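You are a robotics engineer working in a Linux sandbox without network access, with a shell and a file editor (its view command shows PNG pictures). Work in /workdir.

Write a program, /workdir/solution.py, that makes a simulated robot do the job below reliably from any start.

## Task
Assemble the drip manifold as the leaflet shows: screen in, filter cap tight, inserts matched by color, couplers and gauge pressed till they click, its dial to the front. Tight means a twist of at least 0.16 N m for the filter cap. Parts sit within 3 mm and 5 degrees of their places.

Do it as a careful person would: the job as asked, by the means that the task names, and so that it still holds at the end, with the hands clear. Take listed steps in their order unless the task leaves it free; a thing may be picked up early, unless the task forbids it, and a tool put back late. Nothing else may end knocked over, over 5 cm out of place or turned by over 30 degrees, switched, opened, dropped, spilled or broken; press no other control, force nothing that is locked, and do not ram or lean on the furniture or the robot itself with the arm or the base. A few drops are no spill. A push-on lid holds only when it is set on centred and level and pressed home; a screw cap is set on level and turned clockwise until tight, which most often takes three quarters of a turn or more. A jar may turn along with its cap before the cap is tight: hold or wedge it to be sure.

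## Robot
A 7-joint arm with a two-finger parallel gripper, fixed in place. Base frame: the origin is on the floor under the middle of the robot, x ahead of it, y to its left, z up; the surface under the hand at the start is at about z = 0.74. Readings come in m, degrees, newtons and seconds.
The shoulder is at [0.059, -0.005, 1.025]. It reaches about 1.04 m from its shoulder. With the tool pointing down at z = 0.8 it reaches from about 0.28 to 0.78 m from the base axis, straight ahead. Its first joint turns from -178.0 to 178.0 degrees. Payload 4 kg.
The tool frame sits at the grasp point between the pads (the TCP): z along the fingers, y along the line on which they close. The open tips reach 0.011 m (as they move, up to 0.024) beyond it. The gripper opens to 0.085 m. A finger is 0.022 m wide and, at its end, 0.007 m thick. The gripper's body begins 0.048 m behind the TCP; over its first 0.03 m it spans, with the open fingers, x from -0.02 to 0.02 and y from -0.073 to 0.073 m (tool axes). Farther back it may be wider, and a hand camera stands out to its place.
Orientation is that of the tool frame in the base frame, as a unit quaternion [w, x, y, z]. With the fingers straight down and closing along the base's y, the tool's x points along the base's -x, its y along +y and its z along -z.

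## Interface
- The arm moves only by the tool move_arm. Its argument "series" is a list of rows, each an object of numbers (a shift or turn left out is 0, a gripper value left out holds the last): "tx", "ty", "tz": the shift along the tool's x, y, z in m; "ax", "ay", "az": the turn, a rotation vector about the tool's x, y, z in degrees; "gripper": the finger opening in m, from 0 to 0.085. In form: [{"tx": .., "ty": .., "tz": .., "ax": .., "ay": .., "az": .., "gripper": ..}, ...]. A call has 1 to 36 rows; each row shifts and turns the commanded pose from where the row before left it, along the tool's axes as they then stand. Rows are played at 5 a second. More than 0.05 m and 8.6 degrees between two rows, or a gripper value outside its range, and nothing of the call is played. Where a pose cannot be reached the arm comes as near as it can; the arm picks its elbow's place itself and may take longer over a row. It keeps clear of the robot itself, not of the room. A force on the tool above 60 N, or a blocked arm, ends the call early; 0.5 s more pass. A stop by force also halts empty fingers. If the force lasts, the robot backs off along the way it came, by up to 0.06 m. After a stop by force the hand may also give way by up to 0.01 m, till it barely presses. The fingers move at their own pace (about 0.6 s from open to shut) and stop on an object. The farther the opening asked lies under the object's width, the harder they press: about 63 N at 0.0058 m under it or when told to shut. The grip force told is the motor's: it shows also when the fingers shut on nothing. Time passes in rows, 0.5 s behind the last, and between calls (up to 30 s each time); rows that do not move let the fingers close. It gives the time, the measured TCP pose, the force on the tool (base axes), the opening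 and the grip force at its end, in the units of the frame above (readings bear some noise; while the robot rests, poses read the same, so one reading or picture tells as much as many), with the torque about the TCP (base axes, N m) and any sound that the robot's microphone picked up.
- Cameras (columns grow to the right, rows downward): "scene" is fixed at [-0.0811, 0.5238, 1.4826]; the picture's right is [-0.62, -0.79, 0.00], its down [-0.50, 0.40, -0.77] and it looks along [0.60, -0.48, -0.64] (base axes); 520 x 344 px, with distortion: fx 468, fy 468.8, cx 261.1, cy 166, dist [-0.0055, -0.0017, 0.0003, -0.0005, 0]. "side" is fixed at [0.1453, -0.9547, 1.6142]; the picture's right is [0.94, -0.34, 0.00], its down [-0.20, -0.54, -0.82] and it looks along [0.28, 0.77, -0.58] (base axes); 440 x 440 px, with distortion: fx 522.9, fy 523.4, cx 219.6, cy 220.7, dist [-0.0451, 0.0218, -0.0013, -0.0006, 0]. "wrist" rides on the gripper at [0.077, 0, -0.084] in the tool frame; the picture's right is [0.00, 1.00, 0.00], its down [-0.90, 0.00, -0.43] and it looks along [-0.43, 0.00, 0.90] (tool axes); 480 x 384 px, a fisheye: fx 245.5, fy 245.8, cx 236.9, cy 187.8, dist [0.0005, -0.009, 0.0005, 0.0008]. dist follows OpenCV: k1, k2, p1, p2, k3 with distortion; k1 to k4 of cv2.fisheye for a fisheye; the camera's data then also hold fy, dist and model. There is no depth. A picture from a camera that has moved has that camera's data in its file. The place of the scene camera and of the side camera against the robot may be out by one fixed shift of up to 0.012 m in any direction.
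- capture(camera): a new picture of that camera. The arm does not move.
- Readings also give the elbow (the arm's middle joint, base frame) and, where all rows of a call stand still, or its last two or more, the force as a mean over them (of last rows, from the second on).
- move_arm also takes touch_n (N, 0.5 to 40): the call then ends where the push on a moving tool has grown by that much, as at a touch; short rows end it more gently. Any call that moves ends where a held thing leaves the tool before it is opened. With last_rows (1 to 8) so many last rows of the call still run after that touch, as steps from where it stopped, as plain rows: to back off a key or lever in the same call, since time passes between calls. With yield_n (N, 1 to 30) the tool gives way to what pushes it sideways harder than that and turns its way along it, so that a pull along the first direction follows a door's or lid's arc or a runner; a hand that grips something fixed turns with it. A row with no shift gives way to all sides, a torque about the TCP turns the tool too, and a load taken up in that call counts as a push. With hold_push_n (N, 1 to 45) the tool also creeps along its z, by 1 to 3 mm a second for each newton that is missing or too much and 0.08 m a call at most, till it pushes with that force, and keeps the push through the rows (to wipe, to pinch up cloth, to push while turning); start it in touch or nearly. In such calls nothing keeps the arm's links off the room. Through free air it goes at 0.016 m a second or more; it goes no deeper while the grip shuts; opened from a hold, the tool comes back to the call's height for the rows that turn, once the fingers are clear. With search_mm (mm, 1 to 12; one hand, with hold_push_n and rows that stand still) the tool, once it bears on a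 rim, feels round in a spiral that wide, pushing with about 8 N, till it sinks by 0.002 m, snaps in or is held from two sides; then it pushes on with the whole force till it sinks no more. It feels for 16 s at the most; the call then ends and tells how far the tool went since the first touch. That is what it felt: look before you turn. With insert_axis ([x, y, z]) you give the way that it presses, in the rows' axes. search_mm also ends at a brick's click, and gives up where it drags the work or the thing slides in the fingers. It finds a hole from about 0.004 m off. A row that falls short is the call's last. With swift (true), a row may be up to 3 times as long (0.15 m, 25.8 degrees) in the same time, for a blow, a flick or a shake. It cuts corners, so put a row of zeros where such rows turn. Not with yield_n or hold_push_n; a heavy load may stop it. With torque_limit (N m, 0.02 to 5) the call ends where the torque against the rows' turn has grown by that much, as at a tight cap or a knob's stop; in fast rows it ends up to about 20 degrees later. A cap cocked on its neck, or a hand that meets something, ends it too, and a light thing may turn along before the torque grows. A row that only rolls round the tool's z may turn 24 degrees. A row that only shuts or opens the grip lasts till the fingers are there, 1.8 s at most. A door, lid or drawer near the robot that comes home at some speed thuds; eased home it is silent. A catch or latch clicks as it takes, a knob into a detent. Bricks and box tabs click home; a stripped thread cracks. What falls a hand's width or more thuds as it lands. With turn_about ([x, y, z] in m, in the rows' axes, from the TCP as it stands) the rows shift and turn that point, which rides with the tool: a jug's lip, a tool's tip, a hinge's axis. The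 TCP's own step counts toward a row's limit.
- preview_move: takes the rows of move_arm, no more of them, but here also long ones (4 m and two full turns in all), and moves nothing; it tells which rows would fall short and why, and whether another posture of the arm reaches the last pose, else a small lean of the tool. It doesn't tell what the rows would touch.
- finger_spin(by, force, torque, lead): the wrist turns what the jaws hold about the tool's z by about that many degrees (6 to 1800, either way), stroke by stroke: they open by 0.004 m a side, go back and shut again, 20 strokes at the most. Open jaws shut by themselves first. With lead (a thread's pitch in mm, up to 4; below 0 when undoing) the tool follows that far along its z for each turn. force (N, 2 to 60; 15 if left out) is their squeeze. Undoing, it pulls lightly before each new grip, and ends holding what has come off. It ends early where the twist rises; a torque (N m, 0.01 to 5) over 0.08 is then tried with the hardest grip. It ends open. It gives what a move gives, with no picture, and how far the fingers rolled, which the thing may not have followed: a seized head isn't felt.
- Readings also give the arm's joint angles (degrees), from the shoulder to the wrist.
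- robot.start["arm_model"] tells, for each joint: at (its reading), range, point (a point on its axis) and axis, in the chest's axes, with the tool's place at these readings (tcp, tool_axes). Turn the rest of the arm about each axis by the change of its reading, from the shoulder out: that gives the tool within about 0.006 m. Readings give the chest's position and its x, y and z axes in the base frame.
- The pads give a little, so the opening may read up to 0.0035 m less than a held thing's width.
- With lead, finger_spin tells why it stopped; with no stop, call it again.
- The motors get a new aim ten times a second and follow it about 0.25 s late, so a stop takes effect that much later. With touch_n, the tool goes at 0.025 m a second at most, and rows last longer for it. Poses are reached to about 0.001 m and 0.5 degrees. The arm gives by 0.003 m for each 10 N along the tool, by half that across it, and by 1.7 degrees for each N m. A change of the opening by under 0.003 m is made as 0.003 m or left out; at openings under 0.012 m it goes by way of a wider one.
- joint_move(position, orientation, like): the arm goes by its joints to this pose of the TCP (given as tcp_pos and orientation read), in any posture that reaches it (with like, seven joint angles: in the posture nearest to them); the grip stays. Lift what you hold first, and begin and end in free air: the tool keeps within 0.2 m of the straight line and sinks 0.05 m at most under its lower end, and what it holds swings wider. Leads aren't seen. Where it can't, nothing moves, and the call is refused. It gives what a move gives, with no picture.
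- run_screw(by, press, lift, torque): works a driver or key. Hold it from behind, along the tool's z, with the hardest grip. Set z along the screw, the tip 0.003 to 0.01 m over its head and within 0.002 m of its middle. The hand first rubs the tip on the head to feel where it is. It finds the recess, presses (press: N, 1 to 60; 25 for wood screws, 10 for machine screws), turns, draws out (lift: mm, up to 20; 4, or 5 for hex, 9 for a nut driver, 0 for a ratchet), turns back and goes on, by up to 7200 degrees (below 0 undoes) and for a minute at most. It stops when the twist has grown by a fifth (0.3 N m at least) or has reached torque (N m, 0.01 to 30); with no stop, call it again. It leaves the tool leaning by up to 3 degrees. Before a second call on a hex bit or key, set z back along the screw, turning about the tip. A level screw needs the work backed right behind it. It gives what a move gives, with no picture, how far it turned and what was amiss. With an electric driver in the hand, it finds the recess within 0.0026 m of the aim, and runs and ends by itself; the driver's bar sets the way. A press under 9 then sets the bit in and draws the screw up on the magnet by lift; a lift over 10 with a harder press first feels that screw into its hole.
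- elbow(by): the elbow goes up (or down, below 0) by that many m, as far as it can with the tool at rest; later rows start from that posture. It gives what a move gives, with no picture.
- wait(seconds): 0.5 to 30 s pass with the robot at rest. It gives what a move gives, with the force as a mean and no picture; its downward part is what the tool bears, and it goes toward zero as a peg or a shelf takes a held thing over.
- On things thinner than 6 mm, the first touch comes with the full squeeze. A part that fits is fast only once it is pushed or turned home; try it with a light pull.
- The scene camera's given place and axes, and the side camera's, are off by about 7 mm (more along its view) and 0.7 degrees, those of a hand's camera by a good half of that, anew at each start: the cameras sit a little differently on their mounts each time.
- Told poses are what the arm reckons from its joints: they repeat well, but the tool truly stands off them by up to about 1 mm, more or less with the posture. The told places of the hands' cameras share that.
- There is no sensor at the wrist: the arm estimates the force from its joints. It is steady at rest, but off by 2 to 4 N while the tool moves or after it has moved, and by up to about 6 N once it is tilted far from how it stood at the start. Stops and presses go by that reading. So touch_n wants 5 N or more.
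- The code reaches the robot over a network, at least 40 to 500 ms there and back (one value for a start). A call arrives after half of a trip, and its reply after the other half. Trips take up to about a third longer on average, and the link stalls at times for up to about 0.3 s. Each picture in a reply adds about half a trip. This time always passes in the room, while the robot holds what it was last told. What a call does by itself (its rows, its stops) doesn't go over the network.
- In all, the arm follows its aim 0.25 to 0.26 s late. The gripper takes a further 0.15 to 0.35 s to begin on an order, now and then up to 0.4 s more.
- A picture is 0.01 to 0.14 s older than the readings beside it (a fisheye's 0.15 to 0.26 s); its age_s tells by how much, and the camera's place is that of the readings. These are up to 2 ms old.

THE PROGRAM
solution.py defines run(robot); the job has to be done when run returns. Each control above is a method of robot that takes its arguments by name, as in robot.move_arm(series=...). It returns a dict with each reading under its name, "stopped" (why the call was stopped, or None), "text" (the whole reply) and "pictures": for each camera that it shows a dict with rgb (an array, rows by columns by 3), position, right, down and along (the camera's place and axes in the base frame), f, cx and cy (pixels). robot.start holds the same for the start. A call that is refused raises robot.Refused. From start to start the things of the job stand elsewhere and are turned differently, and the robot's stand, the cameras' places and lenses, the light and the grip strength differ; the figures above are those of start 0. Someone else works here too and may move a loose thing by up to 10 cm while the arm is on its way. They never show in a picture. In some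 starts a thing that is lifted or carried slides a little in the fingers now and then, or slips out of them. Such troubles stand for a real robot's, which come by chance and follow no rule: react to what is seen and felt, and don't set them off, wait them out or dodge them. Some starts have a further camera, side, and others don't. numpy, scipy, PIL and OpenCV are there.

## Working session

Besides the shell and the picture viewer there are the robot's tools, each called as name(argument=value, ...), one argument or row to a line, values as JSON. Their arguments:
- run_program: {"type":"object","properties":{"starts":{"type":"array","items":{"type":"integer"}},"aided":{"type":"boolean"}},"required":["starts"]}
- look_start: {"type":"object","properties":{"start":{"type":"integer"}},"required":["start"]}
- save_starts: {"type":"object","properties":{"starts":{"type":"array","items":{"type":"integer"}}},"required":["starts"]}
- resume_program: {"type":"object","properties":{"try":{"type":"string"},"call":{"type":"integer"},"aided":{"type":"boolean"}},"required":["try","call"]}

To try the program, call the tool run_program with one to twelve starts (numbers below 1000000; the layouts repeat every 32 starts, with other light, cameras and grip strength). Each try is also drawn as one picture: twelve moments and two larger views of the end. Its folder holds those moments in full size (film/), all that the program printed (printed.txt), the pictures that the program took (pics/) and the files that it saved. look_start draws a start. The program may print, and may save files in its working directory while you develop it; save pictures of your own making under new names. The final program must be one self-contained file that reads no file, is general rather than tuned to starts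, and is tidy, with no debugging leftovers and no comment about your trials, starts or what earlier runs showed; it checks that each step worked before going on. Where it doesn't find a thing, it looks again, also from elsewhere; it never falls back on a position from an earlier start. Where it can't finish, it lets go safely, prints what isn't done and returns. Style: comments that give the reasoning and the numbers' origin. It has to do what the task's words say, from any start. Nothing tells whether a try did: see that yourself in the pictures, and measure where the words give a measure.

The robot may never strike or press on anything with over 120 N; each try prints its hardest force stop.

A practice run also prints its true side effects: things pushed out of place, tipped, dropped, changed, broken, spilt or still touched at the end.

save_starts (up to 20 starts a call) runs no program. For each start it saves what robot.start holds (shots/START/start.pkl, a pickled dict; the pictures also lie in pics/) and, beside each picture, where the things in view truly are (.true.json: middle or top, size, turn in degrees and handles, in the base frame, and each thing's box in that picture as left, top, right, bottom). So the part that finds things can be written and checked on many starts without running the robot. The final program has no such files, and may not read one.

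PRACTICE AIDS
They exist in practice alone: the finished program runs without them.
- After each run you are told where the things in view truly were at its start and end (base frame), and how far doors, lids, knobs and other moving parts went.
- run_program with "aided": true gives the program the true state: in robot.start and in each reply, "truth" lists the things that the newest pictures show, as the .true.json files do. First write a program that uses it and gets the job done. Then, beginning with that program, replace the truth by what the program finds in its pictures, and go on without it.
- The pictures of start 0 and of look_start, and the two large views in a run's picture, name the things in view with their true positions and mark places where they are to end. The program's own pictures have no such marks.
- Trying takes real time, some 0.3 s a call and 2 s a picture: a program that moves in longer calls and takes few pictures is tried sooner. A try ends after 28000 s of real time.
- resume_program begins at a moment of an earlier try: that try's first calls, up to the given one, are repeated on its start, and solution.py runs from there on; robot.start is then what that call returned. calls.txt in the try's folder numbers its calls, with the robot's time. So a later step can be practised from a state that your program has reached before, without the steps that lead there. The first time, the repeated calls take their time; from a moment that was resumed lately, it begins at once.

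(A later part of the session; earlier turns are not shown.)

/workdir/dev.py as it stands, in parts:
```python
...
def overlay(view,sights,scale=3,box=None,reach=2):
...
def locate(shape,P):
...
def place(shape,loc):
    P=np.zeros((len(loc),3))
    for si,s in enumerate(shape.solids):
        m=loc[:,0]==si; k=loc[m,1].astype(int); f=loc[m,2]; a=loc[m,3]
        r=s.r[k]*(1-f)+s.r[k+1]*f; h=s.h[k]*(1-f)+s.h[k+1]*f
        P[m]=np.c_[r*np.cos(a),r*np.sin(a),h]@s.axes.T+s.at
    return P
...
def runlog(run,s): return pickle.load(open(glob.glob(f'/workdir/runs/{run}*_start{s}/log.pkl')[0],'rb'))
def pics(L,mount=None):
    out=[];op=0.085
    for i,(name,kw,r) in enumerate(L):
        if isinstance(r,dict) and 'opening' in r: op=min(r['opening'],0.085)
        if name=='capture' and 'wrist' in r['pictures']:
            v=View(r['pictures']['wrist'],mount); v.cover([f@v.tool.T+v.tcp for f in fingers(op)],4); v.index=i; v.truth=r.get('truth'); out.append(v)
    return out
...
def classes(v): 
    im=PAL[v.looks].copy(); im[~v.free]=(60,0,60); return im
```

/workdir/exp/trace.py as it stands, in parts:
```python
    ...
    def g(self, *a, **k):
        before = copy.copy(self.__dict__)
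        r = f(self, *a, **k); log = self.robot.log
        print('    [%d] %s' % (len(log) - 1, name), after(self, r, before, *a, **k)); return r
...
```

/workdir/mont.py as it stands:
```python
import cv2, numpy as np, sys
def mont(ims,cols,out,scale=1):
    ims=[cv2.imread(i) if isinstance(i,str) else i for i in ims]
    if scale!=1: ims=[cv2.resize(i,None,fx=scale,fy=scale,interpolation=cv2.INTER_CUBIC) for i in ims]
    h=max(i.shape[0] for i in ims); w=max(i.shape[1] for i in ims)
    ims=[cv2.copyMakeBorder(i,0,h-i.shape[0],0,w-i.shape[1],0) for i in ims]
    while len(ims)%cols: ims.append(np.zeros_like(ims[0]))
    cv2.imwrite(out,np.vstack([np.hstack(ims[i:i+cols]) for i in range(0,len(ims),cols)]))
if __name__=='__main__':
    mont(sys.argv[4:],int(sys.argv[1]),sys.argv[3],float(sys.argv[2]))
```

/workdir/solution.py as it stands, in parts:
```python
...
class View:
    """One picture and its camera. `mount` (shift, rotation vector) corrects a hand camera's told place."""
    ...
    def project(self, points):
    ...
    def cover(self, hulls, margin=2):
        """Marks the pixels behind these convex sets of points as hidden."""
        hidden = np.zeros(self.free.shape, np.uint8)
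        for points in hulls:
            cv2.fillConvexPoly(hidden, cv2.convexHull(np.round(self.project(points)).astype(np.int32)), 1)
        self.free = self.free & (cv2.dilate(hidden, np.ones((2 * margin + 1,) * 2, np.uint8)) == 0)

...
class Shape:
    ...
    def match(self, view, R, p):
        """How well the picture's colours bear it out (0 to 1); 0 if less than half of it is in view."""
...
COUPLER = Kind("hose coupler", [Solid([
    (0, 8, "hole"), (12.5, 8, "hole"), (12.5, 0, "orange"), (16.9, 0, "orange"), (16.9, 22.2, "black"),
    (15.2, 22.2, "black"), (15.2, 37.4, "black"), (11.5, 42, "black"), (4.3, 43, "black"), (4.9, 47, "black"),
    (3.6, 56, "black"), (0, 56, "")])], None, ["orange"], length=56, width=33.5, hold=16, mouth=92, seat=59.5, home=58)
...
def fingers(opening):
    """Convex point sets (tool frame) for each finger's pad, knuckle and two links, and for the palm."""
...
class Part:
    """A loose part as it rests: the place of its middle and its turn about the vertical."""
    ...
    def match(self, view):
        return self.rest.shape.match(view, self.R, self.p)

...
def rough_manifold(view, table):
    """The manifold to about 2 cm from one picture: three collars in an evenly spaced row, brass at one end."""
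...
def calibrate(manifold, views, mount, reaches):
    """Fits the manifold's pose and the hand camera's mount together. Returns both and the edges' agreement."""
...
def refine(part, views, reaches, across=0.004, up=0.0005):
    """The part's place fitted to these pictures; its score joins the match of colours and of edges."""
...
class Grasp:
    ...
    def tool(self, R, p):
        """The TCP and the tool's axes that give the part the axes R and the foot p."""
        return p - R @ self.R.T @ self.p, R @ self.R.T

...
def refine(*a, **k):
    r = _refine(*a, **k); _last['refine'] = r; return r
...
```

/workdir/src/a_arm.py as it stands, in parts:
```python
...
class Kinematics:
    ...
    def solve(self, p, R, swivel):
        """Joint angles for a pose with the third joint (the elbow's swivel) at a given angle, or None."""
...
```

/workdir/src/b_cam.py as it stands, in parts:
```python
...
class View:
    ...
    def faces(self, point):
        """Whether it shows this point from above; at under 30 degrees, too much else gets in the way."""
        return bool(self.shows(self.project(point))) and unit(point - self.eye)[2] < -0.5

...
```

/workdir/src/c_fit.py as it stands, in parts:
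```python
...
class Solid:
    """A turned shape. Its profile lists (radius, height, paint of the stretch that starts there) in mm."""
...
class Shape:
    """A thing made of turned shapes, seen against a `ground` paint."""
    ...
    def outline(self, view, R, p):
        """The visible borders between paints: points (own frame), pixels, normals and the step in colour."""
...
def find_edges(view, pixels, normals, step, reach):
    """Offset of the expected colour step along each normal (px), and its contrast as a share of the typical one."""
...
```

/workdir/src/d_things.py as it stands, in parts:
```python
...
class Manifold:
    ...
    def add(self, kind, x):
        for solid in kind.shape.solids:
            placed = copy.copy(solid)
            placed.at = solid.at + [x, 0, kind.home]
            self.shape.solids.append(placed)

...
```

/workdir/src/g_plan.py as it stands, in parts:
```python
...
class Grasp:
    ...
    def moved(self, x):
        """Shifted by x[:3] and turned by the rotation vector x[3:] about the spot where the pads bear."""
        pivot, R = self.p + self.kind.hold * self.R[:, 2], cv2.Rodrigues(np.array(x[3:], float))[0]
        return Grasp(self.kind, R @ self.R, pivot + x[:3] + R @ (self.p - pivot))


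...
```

run_program(
  starts=[0,1],
  aided=true,
)

```text
start 0: the program ran to its end; ended at 984 s after 396 calls; force stops 0; side effects: none; picture: runs/010_start0/film.png
truly, at the start (base frame, m): filter screen middle [0.4, 0.317, 0.775], turned -75.0 degrees; red flow insert middle [0.617, -0.184, 0.761], turned -93.0 degrees; green flow insert middle [0.525, -0.179, 0.761], turned -93.0 degrees; blue flow insert middle [0.571, -0.182, 0.761], turned -93.0 degrees; filter cap middle [0.574, 0.398, 0.762], turned -109.0 degrees; pressure gauge middle [0.669, -0.187, 0.781], turned -93.0 degrees; hose coupler middle [0.395, -0.164, 0.768], turned -59.0 degrees; hose coupler middle [0.583, -0.303, 0.768], turned -82.0 degrees; hose coupler middle [0.762, -0.253, 0.768], turned -58.0 degrees; parts holder middle [0.597, -0.183, 0.751], turned -93.0 degrees
truly, at the end (base frame, m): filter screen middle [0.54, 0.215, 0.807], turned -90.0 degrees; red flow insert middle [0.54, 0.06, 0.816], turned -77.0 degrees; green flow insert middle [0.54, -0.005, 0.816], turned -78.0 degrees; blue flow insert middle [0.54, -0.07, 0.816], turned -93.0 degrees; filter cap middle [0.54, 0.215, 0.826], turned -119.0 degrees; pressure gauge middle [0.669, -0.187, 0.781], turned -93.0 degrees; hose coupler middle [0.351, -0.161, 0.756], turned -113.0 degrees; hose coupler middle [0.54, 0.06, 0.826], turned -52.0 degrees; hose coupler middle [0.54, -0.005, 0.826], turned 6.0 degrees; parts holder middle [0.597, -0.183, 0.751], turned -93.0 degrees; drip manifold middle [0.54, 0.09, 0.779], turned -90.0 degrees
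0. ] agree 0.85 t10 r0 vs truth [-0.5 -1.1 -2. ] tilt 0 yaw 5.0
      port [-0.1 -0.1  0. ] agree 0.65
    [208] lower short -1.5 xy [0.4 0. ] F [-0.2, 0.0, -0.7]
      port [ 0.  -0.2 -0.1] agree 0.59
    [214] inspect score 0.67 over home 0.9 yaw 0.0 vs truth [ 0.  -0.9 -0. ] tilt 0 yaw 6.0
    [218] confirm hose coupler score 0.58 moved [ 0.4 -0.4  0.8] vs truth [ 0.4 -1.3  0.8] tilt 0 yaw 6.0
    [222] confirm hose coupler score 0.56 moved [-0.4  0.2 -0.7] vs truth [ 0.  -1.1  0.1] tilt 0 yaw 6.0
    [223] take t0 r0 lean 0 open 0.0332 off [0.1 0.  0.1] q [  0  37   1  96  -1  47 -58]
   [224] move_arm ['heard: snap']
    [225] push 22 N snap True moved [-0.5  0.  -1.2] F [-5.3, -1.6, 22.1] -> [0.2, -1.8, 3.1]
      port [-0.2 -0.2 -0.2] agree 0.59
    [231] inspect score 0.65 over home -0.2 yaw 0.0 vs truth [-0.1 -0.8 -0.1] tilt 0 yaw 6.0
hose coupler fitted
    [255] confirm hose coupler score 0.59 moved [-0.2  0.  -0.3] vs truth [-0.3 -1.3  0.3] tilt 90 yaw -84.0
    [259] confirm hose coupler score 0.60 moved [ 0.6 -0.1  0.1] vs truth [ 0.3 -1.4  0.4] tilt 90 yaw -84.0
    [261] take t30L r-0 lean 60 open 0.0340 off [-0.5  0.  -0.2] q [-13  55   1  83  10  72  14]
   [262] move_arm ['stopped in row 4: the held thing left the tool; the commanded pose is now the measured one']
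  the hose coupler is not in the fingers
    [277] confirm hose coupler score 0.34 moved [ 0.2 -0.3 -0.1] vs truth [-0.2 -1.3  0.6] tilt 90 yaw -113.0
  the hose coupler is not where it was
    [296] confirm hose coupler score 0.34 moved [ 0.1 -0.1 -0.1] vs truth [ 0.1 -1.4  0.5] tilt 90 yaw -113.0
  the hose coupler is not where it was
    [315] confirm hose coupler score 0.35 moved [-0.1 -0.3 -0.2] vs truth [ 0.1 -1.5  0.4] tilt 90 yaw -113.0
  the hose coupler is not where it was
    [334] confirm hose coupler score 0.35 moved [ 0.1 -0.4 -0.1] vs truth [ 0.  -1.4  0.5] tilt 90 yaw -113.0
  the hose coupler is not where it was
    [353] confirm hose coupler score 0.34 moved [ 0.4 -0.2 -0.1] vs truth [-0.1 -1.1  0.7] tilt 90 yaw -113.0
  the hose coupler is not where it was
    [372] confirm hose coupler score 0.35 moved [-0.7  0.1 -0. ] vs truth [-0.3 -1.3  0.6] tilt 90 yaw -113.0
  the hose coupler is not where it was
    [391] confirm hose coupler score 0.33 moved [-0.2 -0.2 -0. ] vs truth [-0.1 -1.3  0.6] tilt 90 yaw -113.0
  the hose coupler is not where it was
Stopped: the hose coupler could not be fitted. Not done: hose coupler, pressure gauge.
calls 397 pics 88 cpu 91

start 1: the program ran to its end; ended at 731 s after 360 calls; force stops 0; side effects: none; picture: runs/010_start1/film.png
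truly, at the start (base frame, m): filter screen middle [0.458, 0.407, 0.775], turned -82.0 degrees; red flow insert middle [0.597, -0.134, 0.761], turned -83.0 degrees; green flow insert middle [0.506, -0.145, 0.761], turned -83.0 degrees; blue flow insert middle [0.552, -0.139, 0.761], turned -83.0 degrees; filter cap middle [0.629, 0.399, 0.762], turned -174.0 degrees; pressure gauge middle [0.649, -0.128, 0.781], turned -83.0 degrees; hose coupler middle [0.457, -0.236, 0.768], turned -85.0 degrees; hose coupler middle [0.64, -0.239, 0.768], turned -89.0 degrees; hose coupler middle [0.705, -0.273, 0.756], turned -96.0 degrees; parts holder middle [0.577, -0.136, 0.751], turned -83.0 degrees
truly, at the end (base frame, m): filter screen middle [0.589, 0.265, 0.807], turned -98.0 degrees; red flow insert middle [0.59, 0.11, 0.816], turned -53.0 degrees; green flow insert middle [0.59, 0.045, 0.816], turned -69.0 degrees; blue flow insert middle [0.59, -0.02, 0.816], turned -69.0 degrees; filter cap middle [0.59, 0.265, 0.826], turned 175.0 degrees; pressure gauge middle [0.649, -0.128, 0.781], turned -83.0 degrees; hose coupler middle [0.59, 0.11, 0.826], turned -41.0 degrees; hose coupler middle [0.59, 0.045, 0.827], turned 2.0 degrees; hose coupler middle [0.705, -0.273, 0.756], turned -96.0 degrees; drip manifold middle [0.59, 0.14, 0.779], turned -90.0 degrees; parts holder middle [0.577, -0.136, 0.751], turned -83.0 degrees; leaflet middle [0.865, 0.045, 0.873], turned -98.0 degrees
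] push 37 N snap False moved [-0.1  0.1 -0.1] F [-9.6, -2.8, 36.7] -> [0.5, -1.9, 1.6]
      port [ 0.4 -0.   0.1] agree 0.56
    [295] inspect score 0.62 over home 1.2 yaw 0.0 vs truth [-1.3 -0.2  0.6] tilt 0 yaw 0.0
    [299] confirm hose coupler score 0.61 moved [-0.1 -0.3  0.5] vs truth [-1.4 -0.5  1. ] tilt 0 yaw 0.0
    [303] confirm hose coupler score 0.60 moved [ 0.1 -0.1 -0.2] vs truth [-1.4 -0.6  0.8] tilt 0 yaw 0.0
    [305] take t0 r-0 lean 0 open 0.0335 off [-0.9  0.   0.1] q [  6  42   2  86  -2  52 -63]
    [307] push 22 N snap False moved [-0.1  0.  -0.1] F [-3.9, -0.7, 22.1] -> [1.2, -0.5, 4.3]
    [309] push 30 N snap False moved [ 0.1  0.  -0.1] F [-6.5, -1.4, 30.9] -> [2.3, -0.5, 2.5]
    [311] push 37 N snap False moved [0.1 0.1 0.1] F [-8.3, -1.6, 36.2] -> [2.5, -0.8, 2.5]
      port [ 0.2 -0.2  0. ] agree 0.55
    [317] inspect score 0.61 over home 1.2 yaw 0.0 vs truth [-1.3 -0.3  0.5] tilt 0 yaw 1.0
    [321] confirm hose coupler score 0.59 moved [ 0.1 -0.4  0.6] vs truth [-1.2 -0.7  1.1] tilt 0 yaw 1.0
    [325] confirm hose coupler score 0.59 moved [-0.3  0.1 -0.5] vs truth [-1.5 -0.6  0.7] tilt 0 yaw 1.0
    [327] take t1 r-0 lean 0 open 0.0335 off [-0.5  0.   0.2] q [  6  42   2  86  -1  51 -64]
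    [329] push 22 N snap False moved [ 0.   0.1 -0.1] F [-5.1, -0.6, 22.0] -> [1.6, -0.4, 3.9]
    [331] push 30 N snap False moved [0. 0. 0.] F [-8.0, -0.3, 30.9] -> [2.0, 0.0, 2.9]
    [333] push 37 N snap False moved [-0.1  0.   0. ] F [-9.1, -1.4, 36.5] -> [1.9, -0.2, 2.9]
      port [ 0.3 -0.3 -0.1] agree 0.56
    [339] inspect score 0.62 over home 1.2 yaw 0.0 vs truth [-1.3 -0.4  0.5] tilt 0 yaw 1.0
    [343] confirm hose coupler score 0.60 moved [-0.  -0.4  0.4] vs truth [-1.3 -0.8  0.8] tilt 0 yaw 1.0
    [347] confirm hose coupler score 0.60 moved [-0.   0.  -0.1] vs truth [-1.4 -0.7  0.8] tilt 0 yaw 1.0
    [348] take t0 r-0 lean 0 open 0.0335 off [-0.4  0.   0.1] q [  6  42   2  86  -2  52 -63]
    [350] push 22 N snap False moved [ 0.2  0.1 -0.1] F [-4.9, -1.8, 22.5] -> [1.6, -1.3, 2.9]
    [352] push 30 N snap False moved [-0.1  0.2  0.2] F [-6.6, -2.2, 29.9] -> [0.7, -1.7, 3.4]
    [354] push 37 N snap False moved [-0.2 -0.2  0. ] F [-8.8, -2.9, 36.6] -> [0.6, -1.8, 3.2]
      port [ 0.4 -0.2  0.1] agree 0.56
    [360] inspect score 0.63 over home 1.2 yaw 0.0 vs truth [-1.3 -0.3  0.6] tilt 0 yaw 2.0
Stopped: the hose coupler could not be fitted. Not done: hose coupler, hose coupler, pressure gauge.
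calls 361 pics 61 cpu 53
```

```bash
cd /workdir; sed -n 1,100p runs/010_start0/printed.txt | grep -v "port \[" | cut -c1-190 | head -75; echo; grep -v "port \[" runs/010_start1/printed.txt | cut -c1-170 | sed -n 8,72p | grep -v "confirm.*insert"
```

```text
    [37] survey (array([0.5399, 0.0893, 0.7401]), np.float64(-90.07), array([-3.1, -0.9,  5.6]), 9)
    [41] confirm filter screen score 0.59 moved [ 0.1  0.4 -0. ] vs truth [-0.1 -0.7  0. ] tilt 0 yaw -75.0
    [45] confirm filter screen score 0.64 moved [ 0.2 -0.1  0.1] vs truth [ 0.1 -0.8  0.1] tilt 0 yaw -75.0
    [46] take t0 r-0 lean 0 open 0.0260 off [0.2 0.  0.2] q [ 43  37   0 101   0  42   2]
    [50] look_in_hand shift [0.4 0.3 0.6] rot [-0.2  0.4  0. ] agree 0.70 t0 r0 vs truth [ 0.5 -0.7 -0.7] tilt 0 yaw -90.0
    [52] lower short -0.7 xy [-0.  -0.3] F [0.8, -1.8, -0.8]
    [54] push 12 N snap False moved [ 0.6  0.5 -0.1] F [-2.8, -3.1, 12.0] -> [0.3, -1.3, 3.1]
    [60] inspect score 0.63 over home 0.1 yaw 0.0 vs truth [ 0.1 -0.6  0.2] tilt 0 yaw -90.0
filter screen fitted
    [65] confirm filter cap score 0.72 moved [-0.7 -0.5 -0.1] vs truth [ 0.1 -0.7 -0.2] tilt 0 yaw -109.0
    [69] confirm filter cap score 0.80 moved [ 0.4 -0.   0.6] vs truth [ 0.5 -0.8  0.5] tilt 0 yaw -109.0
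    [70] take t0 r-0 lean 0 open 0.0484 off [ 0.4  0.  -0.5] q [37 61 -1 55  1 63  7]
    [76] look_in_hand shift [ 0.8  0.2 -0.1] rot [ 0.2  1.3 -0. ] agree 0.81 t0 r-0 vs truth [ 0.7 -1.   1. ] tilt 0 yaw -124.0
    [78] lower short 0.4 xy [0.2 0.1] F [0.7, -0.7, -1.3]
   [80] finger_spin ['stopped: the twist at the wrist rose to the torque asked for']
    [80] screw_tight (True, array([0.5405, 0.2144, 0.8408]), [0.24, 0.05, -0.02], 'the twist at the wrist rose to the torque asked for')
    [86] inspect score 0.78 over home 0.5 yaw -0.0 vs truth [ 0.1 -0.8  0.5] tilt 0 yaw -119.0
filter cap fitted
    [90] confirm red insert score 0.64 moved [0.3 0.3 0. ] vs truth [ 0.3 -1.6  0.1] tilt 0 yaw -93.0
    [94] confirm red insert score 0.74 moved [-0.9  0.1  0. ] vs truth [-0.6 -1.4  0.1] tilt 0 yaw -93.0
    [95] take t0 r0 lean 0 open 0.0136 off [-0.8  0.  -0.4] q [-18  51   1  75  -1  53   4]
    [99] look_in_hand shift [0.  0.1 0.5] rot [ 0.1 -0.3  0. ] agree 0.92 t0 r0 vs truth [ 0.1 -0.8 -0.4] tilt 0 yaw -78.0
    [101] lower short -3.5 xy [0.2 0.4] F [-0.4, -2.0, -1.0]
    [103] push 12 N snap False moved [ 0.1  0.  -8. ] F [-3.5, -1.4, 12.5] -> [-0.6, -1.0, 3.1]
    [109] inspect score 0.75 over home -0.4 yaw 0.0 vs truth [-0.1 -0.5 -0.3] tilt 0 yaw -77.0
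red insert fitted
    [115] confirm green insert score 0.58 moved [-0.3  0.   0. ] vs truth [-0.  -1.2  0.1] tilt 0 yaw -93.0
    [119] confirm green insert score 0.77 moved [-0.  0. -0.] vs truth [-0.  -1.2  0. ] tilt 0 yaw -93.0
    [120] take t0 r0 lean 0 open 0.0136 off [ 0.   0.  -0.8] q [-21  43   0  94   0  43   6]
    [124] look_in_hand shift [-0.1  0.1  0. ] rot [-0.  -0.4 -0. ] agree 0.85 t0 r-0 vs truth [ 0.4 -0.8  0.3] tilt 0 yaw -78.0
    [126] lower short -3.5 xy [-0.2  0.3] F [1.4, 0.1, -1.7]
    [128] push 12 N snap False moved [ 0.7 -0.2 -7.6] F [-2.6, -1.1, 11.8] -> [0.7, 0.0, 2.2]
    [134] inspect score 0.59 over home -0.2 yaw 0.0 vs truth [-0.2 -0.9 -0.1] tilt 0 yaw -78.0
green insert fitted
    [138] confirm blue insert score 0.59 moved [-0.5  0.5  0. ] vs truth [-0.6 -0.7  0. ] tilt 0 yaw -93.0
    [142] confirm blue insert score 0.78 moved [ 0.2 -0.3  0. ] vs truth [-0.4 -0.9  0.1] tilt 0 yaw -93.0
    [143] take t0 r-0 lean 0 open 0.0136 off [ 0.3  0.  -0.5] q [-20  48   0  83   0  49   5]
    [147] look_in_hand shift [0.1 0.1 0.2] rot [-0.  -0.4 -0. ] agree 0.92 t0 r-0 vs truth [ 0.4 -0.7 -0.3] tilt 0 yaw -93.0
    [149] lower short -2.7 xy [-0.1  0.3] F [-0.2, -2.0, -1.3]
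    [151] push 12 N snap False moved [ 0.6  0.  -8.5] F [-3.5, -0.7, 12.5] -> [-0.9, -0.9, 3.6]
    [157] inspect score 0.66 over home -0.1 yaw 0.0 vs truth [-0.3 -0.7 -0.1] tilt 0 yaw -93.0
blue insert fitted
    [161] confirm hose coupler score 0.63 moved [-0.2  0.2  0.1] vs truth [ 0.1 -0.8  0.1] tilt 0 yaw -59.0
    [165] confirm hose coupler score 0.59 moved [ 0.3 -0.3  0.1] vs truth [ 0.4 -1.1  0.2] tilt 0 yaw -59.0
    [166] take t0 r-0 lean 0 open 0.0332 off [0.2 0.  0.2] q [-26  35   0 120  -1  25  -2]
   [168] joint_move ['heard: thud', 'stopped: the held thing left the tool; the commanded pose is now the measured one']
  the hose coupler is not in the fingers
    [173] confirm hose coupler score 0.57 moved [-0.3  0.5  0.1] vs truth [-0.1 -0.9  0. ] tilt 0 yaw -82.0
    [177] confirm hose coupler score 0.65 moved [ 0.3 -0.1  0.2] vs truth [ 0.2 -1.   0.3] tilt 0 yaw -82.0
    [178] take t0 r0 lean 0 open 0.0340 off [-0.2  0.   0.2] q [-30  56   0  69   0  55   1]
    [182] look_in_hand shift [-1.3  0.2  2.1] rot [ 0.2  3.3 -0. ] agree 0.90 t0 r0 vs truth [-2.  -1.  -1.7] tilt 0 yaw -52.0
    [184] lower short -1.6 xy [-0.6  0.2] F [-1.5, -0.5, 0.7]
   [185] move_arm ['heard: snap']
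    [186] push 22 N snap True moved [-0.5  0.3 -1.9] F [-9.0, 0.3, 22.4] -> [-3.6, 1.1, 4.1]
    [192] inspect score 0.46 over home -0.4 yaw -0.0 vs truth [-0.1 -0.7 -0.3] tilt 0 yaw -52.0
hose coupler fitted
    [196] confirm hose coupler score 0.47 moved [-0.8 -0.   0. ] vs truth [-0.6 -1.5 -0. ] tilt 0 yaw -58.0
    [200] confirm hose coupler score 0.43 moved [-0.1  0.2 -0.1] vs truth [-0.7 -1.2 -0.1] tilt 0 yaw -58.0
    [202] take t10 r-0 lean 10 open 0.0332 off [-0.4  0.   0.1] q [-20  69   1  40  -2  62   6]
    [206] look_in_hand shift [-0.5  0.2  1.3] rot [-0.1  2.2 -0. ] agree 0.85 t10 r0 vs truth [-0.5 -1.1 -2. ] tilt 0 yaw 5.0
    [208] lower short -1.5 xy [0.4 0. ] F [-0.2, 0.0, -0.7]
    [214] inspect score 0.67 over home 0.9 yaw 0.0 vs truth [ 0.  -0.9 -0. ] tilt 0 yaw 6.0
    [218] confirm hose coupler score 0.58 moved [ 0.4 -0.4  0.8] vs truth [ 0.4 -1.3  0.8] tilt 0 yaw 6.0
    [222] confirm hose coupler score 0.56 moved [-0.4  0.2 -0.7] vs truth [ 0.  -1.1  0.1] tilt 0 yaw 6.0
    [223] take t0 r0 lean 0 open 0.0332 off [0.1 0.  0.1] q [  0  37   1  96  -1  47 -58]
   [224] move_arm ['heard: snap']
    [225] push 22 N snap True moved [-0.5  0.  -1.2] F [-5.3, -1.6, 22.1] -> [0.2, -1.8, 3.1]
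    [231] inspect score 0.65 over home -0.2 yaw 0.0 vs truth [-0.1 -0.8 -0.1] tilt 0 yaw 6.0
hose coupler fitted
    [255] confirm hose coupler score 0.59 moved [-0.2  0.  -0.3] vs truth [-0.3 -1.3  0.3] tilt 90 yaw -84.0
    [259] confirm hose coupler score 0.60 moved [ 0.6 -0.1  0.1] vs truth [ 0.3 -1.4  0.4] tilt 90 yaw -84.0
    [261] take t30L r-0 lean 60 open 0.0340 off [-0.5  0.  -0.2] q [-13  55   1  83  10  72  14]
   [262] move_arm ['stopped in row 4: the held thing left the tool; the commanded pose is now the measured one']
  the hose coupler is not in the fingers
    [277] confirm hose coupler score 0.34 moved [ 0.2 -0.3 -0.1] vs truth [-0.2 -1.3  0.6] tilt 90 yaw -113.0

    [60] inspect score 0.66 over home 0.6 yaw -0.0 vs truth [-0.2 -0.1  0.9] tilt 0 yaw -98.0
filter screen fitted
    [65] confirm filter cap score 0.67 moved [ 0.7 -0.6  0. ] vs truth [-0.8 -1.5 -0. ] tilt 0 yaw -174.0
    [69] confirm filter cap score 0.78 moved [-0.2  0.1  0.2] vs truth [-1.  -1.3  0.2] tilt 0 yaw -174.0
    [70] take t0 r-0 lean 0 open 0.0473 off [-0.5  0.  -0.6] q [35 69 -1 38  0 73 10]
    [76] look_in_hand shift [ 0.7  0.1 -0.1] rot [-0.   1.4  0. ] agree 0.83 t0 r0 vs truth [-0.7 -0.3  0.2] tilt 0 yaw 171.0
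    [78] lower short 0.1 xy [-0.3  0.2] F [1.4, -3.0, 3.2]
   [80] finger_spin ['stopped: the twist at the wrist rose to the torque asked for']
    [80] screw_tight (True, array([0.5894, 0.2651, 0.8436]), [0.27, -0.06, -0.12], 'the twist at the wrist rose to the torque asked for')
    [86] inspect score 0.79 over home 0.2 yaw -0.0 vs truth [-1.5 -0.2  0.5] tilt 0 yaw 175.0
filter cap fitted
    [95] take t0 r-0 lean 0 open 0.0135 off [-0.   0.  -0.4] q [-14  47   1  84  -1  49   0]
    [99] look_in_hand shift [ 0.2 -0.   1. ] rot [ 0.   0.6 -0. ] agree 0.88 t0 r-0 vs truth [-1.4 -0.1 -1.1] tilt 0 yaw -53.0
    [101] lower short -2.5 xy [ 0.1 -0.1] F [0.1, -0.4, 0.4]
    [103] push 12 N snap False moved [ 0.2  0.2 -9.8] F [-2.5, -1.3, 11.9] -> [0.6, -0.7, 3.5]
    [109] inspect score 0.67 over home -0.4 yaw 0.0 vs truth [-1.3 -0.1 -0.1] tilt 0 yaw -53.0
red insert fitted
    [118] take t0 r-0 lean 0 open 0.0135 off [ 0.1  0.  -0.3] q [-17  40   1 100  -2  39   5]
    [122] look_in_hand shift [-0.   0.   0.4] rot [ 0.  -0.5  0. ] agree 0.76 t0 r-0 vs truth [-1.4 -0.6  0.2] tilt 1 yaw -69.0
    [124] lower short -3.2 xy [ 0. -0.] F [-1.1, -1.8, 0.4]
    [126] push 12 N snap False moved [-0.1  0.  -8.4] F [-2.2, -1.8, 10.9] -> [0.5, -1.6, 4.0]
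    [132] inspect score 0.57 over home -0.1 yaw 0.0 vs truth [-1.4 -0.   0.2] tilt 0 yaw -69.0
green insert fitted
    [141] take t0 r-0 lean 0 open 0.0135 off [-0.4  0.   0.2] q [-16  44   0  91   0  45   1]
    [145] look_in_hand shift [0.2 0.  0.7] rot [ 0.   0.3 -0. ] agree 0.88 t0 r0 vs truth [-1.9  0.2  0. ] tilt 1 yaw -69.0
    [147] lower short -3.6 xy [-0.2  0.1] F [-0.9, -1.1, 2.0]
    [149] push 12 N snap False moved [ 0.6  0.  -8. ] F [-2.9, -0.6, 12.5] -> [0.1, -0.8, 3.2]
    [155] inspect score 0.67 over home -0.3 yaw 0.0 vs truth [-1.4 -0.9  0. ] tilt 0 yaw -69.0
blue insert fitted
    [159] confirm hose coupler score 0.58 moved [-0.  -0.2 -0.1] vs truth [-0.8 -0.1  0.2] tilt 0 yaw -85.0
    [163] confirm hose coupler score 0.62 moved [-0.   0.1 -0.1] vs truth [-0.9 -0.   0.1] tilt 0 yaw -85.0
    [165] take t0 r-0 lean 0 open 0.0341 off [0.8 0.  0.6] q [-30  41   1 103  -1  35   2]
    [169] look_in_hand shift [-1.4  0.1  2. ] rot [ 0.1  3.4 -0. ] agree 0.77 t0 r-0 vs truth [-3.1 -1.  -2.2] tilt 0 yaw -41.0
    [171] lower short 12.4 xy [0.2 0.2] F [-1.2, -2.4, -0.6]
   [172] move_arm ['stopped in row 10: it sank and bears again, or is held from two sides; the commanded pose is now the measured one']
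    [173] push 10 N snap False moved [ -1.3  -0.2 -14.2] F [-0.8, -1.6, 2.0] -> [-0.6, -1.5, 3.5]
    [175] push 22 N snap False moved [ 0.3 -0.1 -0.3] F [-7.2, -3.2, 21.7] -> [-0.6, -2.0, 3.9]
   [176] move_arm ['heard: snap']
    [177] push 30 N snap True moved [-0.4 -0.3 -1.4] F [-11.2, -4.1, 31.2] -> [-1.8, -1.8, 3.4]
    [183] inspect score 0.50 over home -0.5 yaw 0.0 vs truth [-1.3 -0.2 -0.2] tilt 0 yaw -41.0
hose coupler fitted
    [187] confirm hose coupler score 0.55 moved [ 0.4 -0.1 -0. ] vs truth [-1.1  0.   0.1] tilt 0 yaw -89.0
    [191] confirm hose coupler score 0.49 moved [-0.4  0.1  0.1] vs truth [-1.5  0.2  0.2] tilt 0 yaw -89.0
    [192] take t0 r0 lean 0 open 0.0335 off [-1.1  0.   0.1] q [-22  58   1  64   0  58  -7]
    [196] look_in_hand shift [-0.   0.   0.9] rot [ 0.2  0.4 -0. ] agree 0.67 t0 r-0 vs truth [-0.5 -0.5 -0.2] tilt 1 yaw 0.0
    [198] lower short -0.8 xy [0.8 0.1] F [-0.3, -2.2, 4.0]
    [200] push 22 N snap False moved [-0.5  0.2  0.1] F [-4.8, -2.9, 21.2] -> [0.5, -1.9, 1.8]
    [202] push 30 N snap False moved [ 0.3  0.  -0.1] F [-8.4, -3.9, 30.1] -> [-0.2, -2.6, 3.3]
    [204] push 37 N snap False moved [-0.3 -0.1  0.1] F [-10.2, -3.5, 36.5] -> [-0.1, -2.2, 3.4]
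    [210] inspect score 0.63 over home 1.1 yaw 0.0 vs truth [-1.3 -0.1  0.4] tilt 0 yaw 1.0
    [214] confirm hose coupler score 0.63 moved [0.  0.3 0.3] vs truth [-1.3  0.2  0.7] tilt 0 yaw 1.0
    [218] confirm hose coupler score 0.65 moved [ 0.  -0.1  0. ] vs truth [-1.2  0.1  0.7] tilt 0 yaw 1.0
    [219] take t0 r0 lean 0 open 0.0335 off [-0.6  0.   0.6] q [ 4 42 -1 86  1 52 54]
    [221] push 22 N snap False moved [-0.2 -0.3  0.3] F [-5.1, -0.7, 23.3] -> [1.2, 0.3, 3.6]
    [223] push 30 N snap False moved [-0.1  0.1  0. ] F [-6.9, -1.3, 30.0] -> [0.4, -1.6, 3.4]
    [225] push 37 N snap False moved [ 0.1 -0.2 -0.1] F [-9.1, -2.1, 36.9] -> [0.8, -1.2, 1.5]
    [231] inspect score 0.61 over home 1.2 yaw 0.0 vs truth [-1.4 -0.1  0.5] tilt 0 yaw 0.0
    [235] confirm hose coupler score 0.65 moved [-0.1  0.3  0.4] vs truth [-1.4  0.3  0.9] tilt 0 yaw 0.0
    [239] confirm hose coupler score 0.67 moved [ 0.3 -0.3 -0.3] vs truth [-1.2 -0.1  0.6] tilt 0 yaw 0.0
```

```bash
cd /workdir; cat > replay.py <<'E'
# replays a logged run offline with the run's own solution.py (or the current one), calling hook(job, name, index) at wrapped methods
from dev import *
class End(Exception): pass
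class Replay:
    class Refused(Exception): pass
    def __init__(s,L,stop=None): s.L=L; s.i=0; s.start=L[0][2]; s.stop=stop or len(L)
    def __getattr__(s,name):
        def call(**kw):
            s.i+=1
            if s.i>=s.stop or s.L[s.i][0]!=name: raise End((s.i,name))
            if isinstance(s.L[s.i][2],str): raise s.Refused(s.L[s.i][2])
            return s.L[s.i][2]
        return call
def mount_of(run,s):
    L=runlog(run,s); n=int([l for l in open(glob.glob(f'/workdir/runs/{run}*_start{s}/printed.txt')[0]) if 'survey' in l][0].split(']')[0].split('[')[1])
    V=pics(L[:n+1]); m=rough_manifold(V[0],0.74); m,_,_=calibrate(m,V[:1],np.zeros(6),(12,8,5,3,2)); m,mount,_=calibrate(m,V,np.zeros(6),(10,6,4,3,2,2))
    return L,m,mount
def view_at(L,i,mount=None):
    op=[r['opening'] for _,_,r in L[:i] if isinstance(r,dict) and 'opening' in r][-1]
    v=View(L[i][2]['pictures']['wrist'],mount); v.cover([f@v.tool.T+v.tcp for f in fingers(min(op,0.085))],4); v.truth=L[i][2].get('truth'); return v
def true_part(v,kind):
    T=[t for t in v.truth if t['name']==kind.name.replace(' insert',' flow insert')]
    t=min(T,key=lambda t:np.linalg.norm(t['centre']-v.tcp))
    return Part(kind,kind.lying,t['centre'],t['yaw']+180) if t['tilt']>45 else Part(kind,kind.standing,t['centre'],t['yaw'])
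def crop(im,v,p,scale,box):
    c=(v.project(p)*scale).astype(int)
    return cv2.copyMakeBorder(im,box,box,box,box,0)[c[1]+box//2:c[1]+box//2+box,c[0]+box//2:c[0]+box//2+box]
E
python3 - <<'E'
from replay import *
ims=[]
for s,idx in ((0,(165,182,206,259,277,281)),(1,(169,196))):
    L,m,mount=mount_of('010',s)
    for i in idx:
        v=view_at(L,i,mount); p=true_part(v,COUPLER); p=refine(p,[v],(4,3,2),up=0.001)
        print(s,i,round(p.score,2),round(p.match(v),2),v.table_level)
        ims+=[crop(overlay(v,[(COUPLER.shape,p.R,p.p)],3),v,p.middle,3,420),crop(cv2.resize(classes(v),None,fx=3,fy=3,interpolation=0),v,p.middle,3,420)]
mont(ims,4,'view/a.png')
E
```

```text
0 165 0.6 0.85 117.55718994140625
0 182 0.62 0.94 108.12593841552734
0 206 0.66 0.91 114.95409393310547
0 259 0.06 0.3 93.92340850830078
0 277 0.35 0.52 129.66436767578125
0 281 0.22 0.39 129.1265869140625
1 169 0.61 0.93 103.76272583007812
1 196 0.7 0.93 142.12413024902344
```

View /workdir/view/a.png

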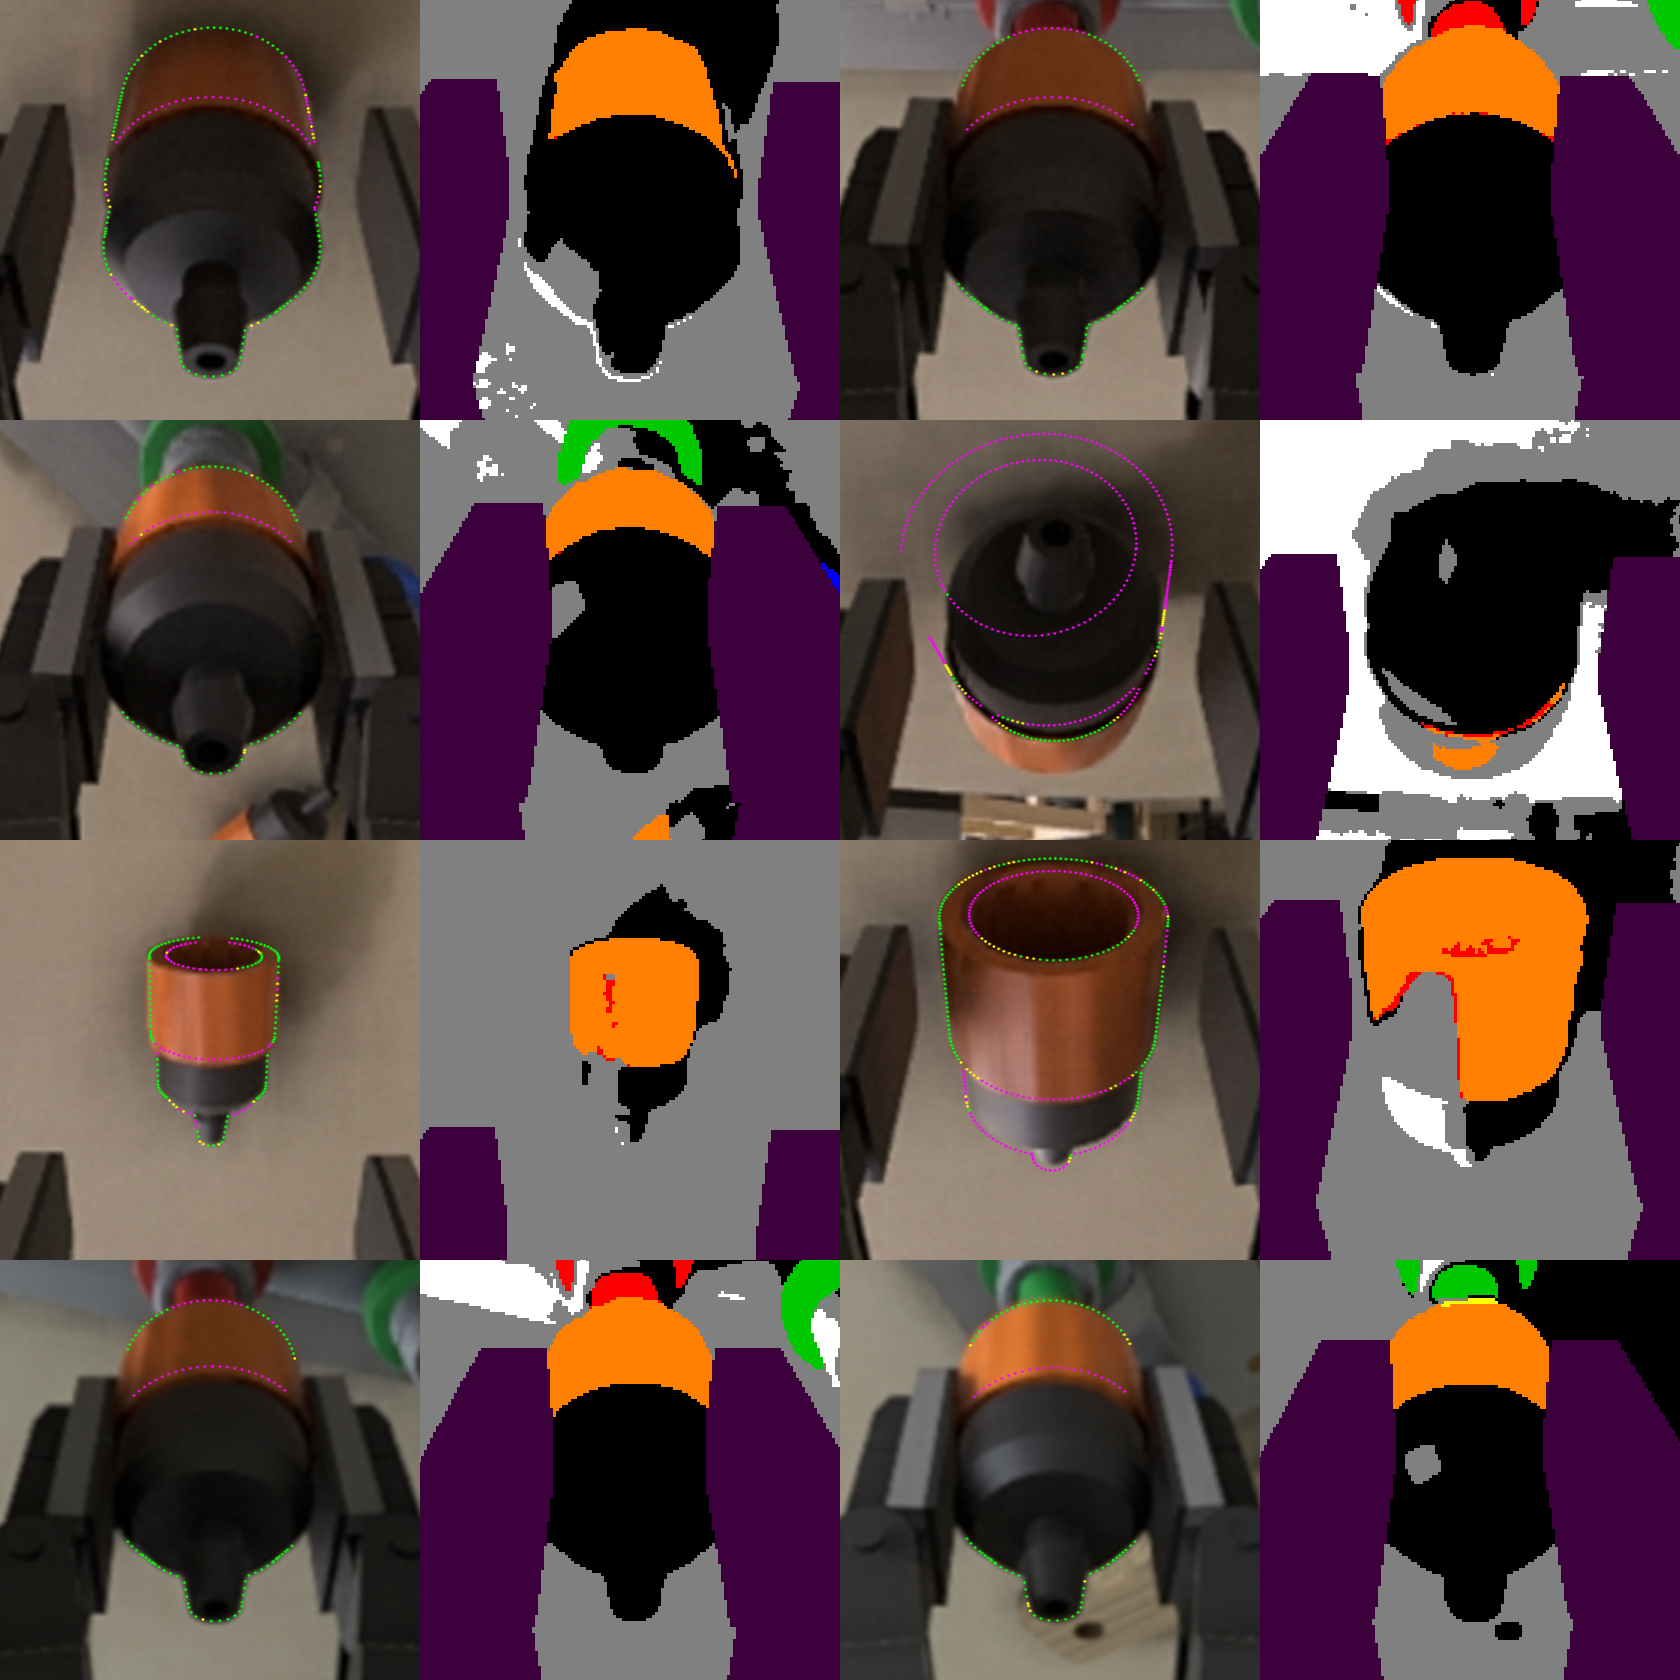

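```bash
cd /workdir; cat > refit.py <<'E'
from replay import *
def samples(kind,runs,dmax=0.26,per=14,lying=None):
    out=[]
    for run,s in runs:
        L,m,mount=mount_of(run,s) if run!='009' else (runlog(run,s),None,None)
        if run=='009':
            V=pics(L); m=rough_manifold(V[0],0.74); m,_,_=calibrate(m,V[:1],np.zeros(6),(12,8,5,3,2)); m,mount,_=calibrate(m,V,np.zeros(6),(10,6,4,3,2,2))
        got=[]; seen=set()
        for v in pics(L,mount):
            for t in v.truth or []:
                if t['name']!=kind.name.replace(' insert',' flow insert'): continue
                c=np.array(t['centre']); d=np.linalg.norm(c-v.eye)
                key=(tuple(c),tuple(v.eye.round(2)))
                if d>dmax or not v.faces(c) or key in seen or 3<t['tilt']<87: continue
                seen.add(key)
                on_table=abs(t['foot_top_z'][0]-0.74)<0.002
                opts=[Part(kind,kind.lying,c,t['yaw']+a) for a in (0,180)] if t['tilt']>45 else [Part(kind,kind.standing if on_table or np.linalg.norm(c-v.tcp)<0.04 and c[2]>0.85 else kind.in_holder if c[2]<0.79 and kind.in_holder else kind.in_port,c,t['yaw'])]
                p=max((refine(o,[v],(4,3,2),0.0015,0.0007) for o in opts),key=lambda p:p.score)
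                if p.score>0.3: got.append((d,v,p))
        got.sort(key=lambda g:g[0]); out+=[g[1:] for g in got[:per]]
    return out
def fit(build,params,S,reaches=(3,3,2,2)):
    # alternating: block-sparse least squares over shared profile and per-view offsets
    names=list(params); z=np.array([params[k] for k in names],float); z0=z.copy(); Xs=np.zeros((len(S),4)); sp=np.array([.0007,.0007,.0005,3])
    for reach in reaches:
        sh=build(dict(zip(names,z))); shs=[build(dict(zip(names,z+0.02*e))) for e in np.eye(len(z))]; rows=[]
        for (v,p),x in zip(S,Xs):
            q=p.moved(*x); pts,px,nn,st=sh.outline(v,q.R,q.p); off,con=find_edges(v,px,nn,st,reach); loc=locate(sh,pts); e=px+off[:,None]*nn
            f=lambda s_,q_:((v.project(place(s_,loc)@q_.R.T+q_.p)-e)*nn).sum(1)
            m=f(sh,q); rows.append((m,con,np.column_stack([(f(s2,q)-m)/0.02 for s2 in shs]),np.column_stack([(f(sh,p.moved(*(x+0.01*d)))-m)/0.01 for d in np.diag(sp)])))
        m=np.concatenate([r[0] for r in rows]); con=np.concatenate([r[1] for r in rows])
        import scipy.linalg
        J=np.hstack([np.vstack([r[2] for r in rows]),scipy.linalg.block_diag(*[r[3] for r in rows])]); left=m; prior=np.r_[np.full(len(z),0.5),np.full(Xs.size,10.)]
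        for tol in (reach,reach/2,reach/4,reach/4):
            w=np.minimum(con/0.4,1)**2/(1+(left/tol)**2)**2
            mv=-np.linalg.solve(J.T@(J*w[:,None])+np.diag(prior),J.T@(w*m)+prior*np.r_[z-z0,(Xs/sp).ravel()]); left=m+J@mv
        z=z+mv[:len(z)]; Xs=Xs+mv[len(z):].reshape(-1,4)*sp
    print('views',len(S),'n',len(m),'median',np.median(np.abs(left[con>0.2])).round(3),'agree',np.mean((np.abs(left)<1)&(con>0.12)).round(3),'mean dz',(Xs[:,2].mean()*1000).round(2))
    P=dict(zip(names,z.round(2).tolist())); print(P)
    return build(P),[(v,p.moved(*x)) for (v,p),x in zip(S,Xs)]
def sheet(sh,S,n=15):
    S=[S[i] for i in np.linspace(0,len(S)-1,min(n,len(S))).astype(int)]
    mont([crop(overlay(v,[(sh,p.R,p.p)],3),v,p.middle,3,380) for v,p in S],5,'view/a.png')
E
python3 - <<'E'
from refit import *
S=samples(COUPLER,[('010',0),('010',1)],per=26)+samples(COUPLER,[('009',s) for s in (4,5,6,12,15,19)],0.3,3)
pickle.dump(0,open('/tmp/x','wb'))
def build(p): return Shape([Solid([(0,18,'orange'),(p['ri'],18,'orange'),(p['ri'],p['z0'],'orange'),(p['r0'],p['z0'],'orange'),(p['r1'],p['z1'],'orange'),(p['r1'],p['z2'],'orange'),(p['r3'],p['z3'],'black'),(p['r3'],p['z4'],'black'),(p['r5'],p['z5'],'black'),(p['r6'],p['z6'],'black'),(p['r7'],p['z7'],'black'),(p['r8'],p['z8'],'black'),(0,p['z8'],'')])])
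sh,S2=fit(build,dict(ri=12.5,z0=0,r0=16.2,r1=16.9,z1=1,z2=22.2,r3=15.2,z3=23.3,z4=37.4,r5=11.5,z5=42,r6=4.3,z6=43,r7=4.9,z7=47,r8=3.6,z8=56),S)
sheet(sh,S2)
E
```

```text
views 69 n 9763 median 0.22 agree 0.799 mean dz -0.0
{'ri': 12.5, 'z0': -0.04, 'r0': 16.74, 'r1': 17.11, 'z1': 0.63, 'z2': 24.28, 'r3': 15.29, 'z3': 23.72, 'z4': 37.18, 'r5': 12.38, 'z5': 40.83, 'r6': 3.36, 'z6': 42.23, 'r7': 4.74, 'z7': 48.7, 'r8': 3.45, 'z8': 56.25}
```

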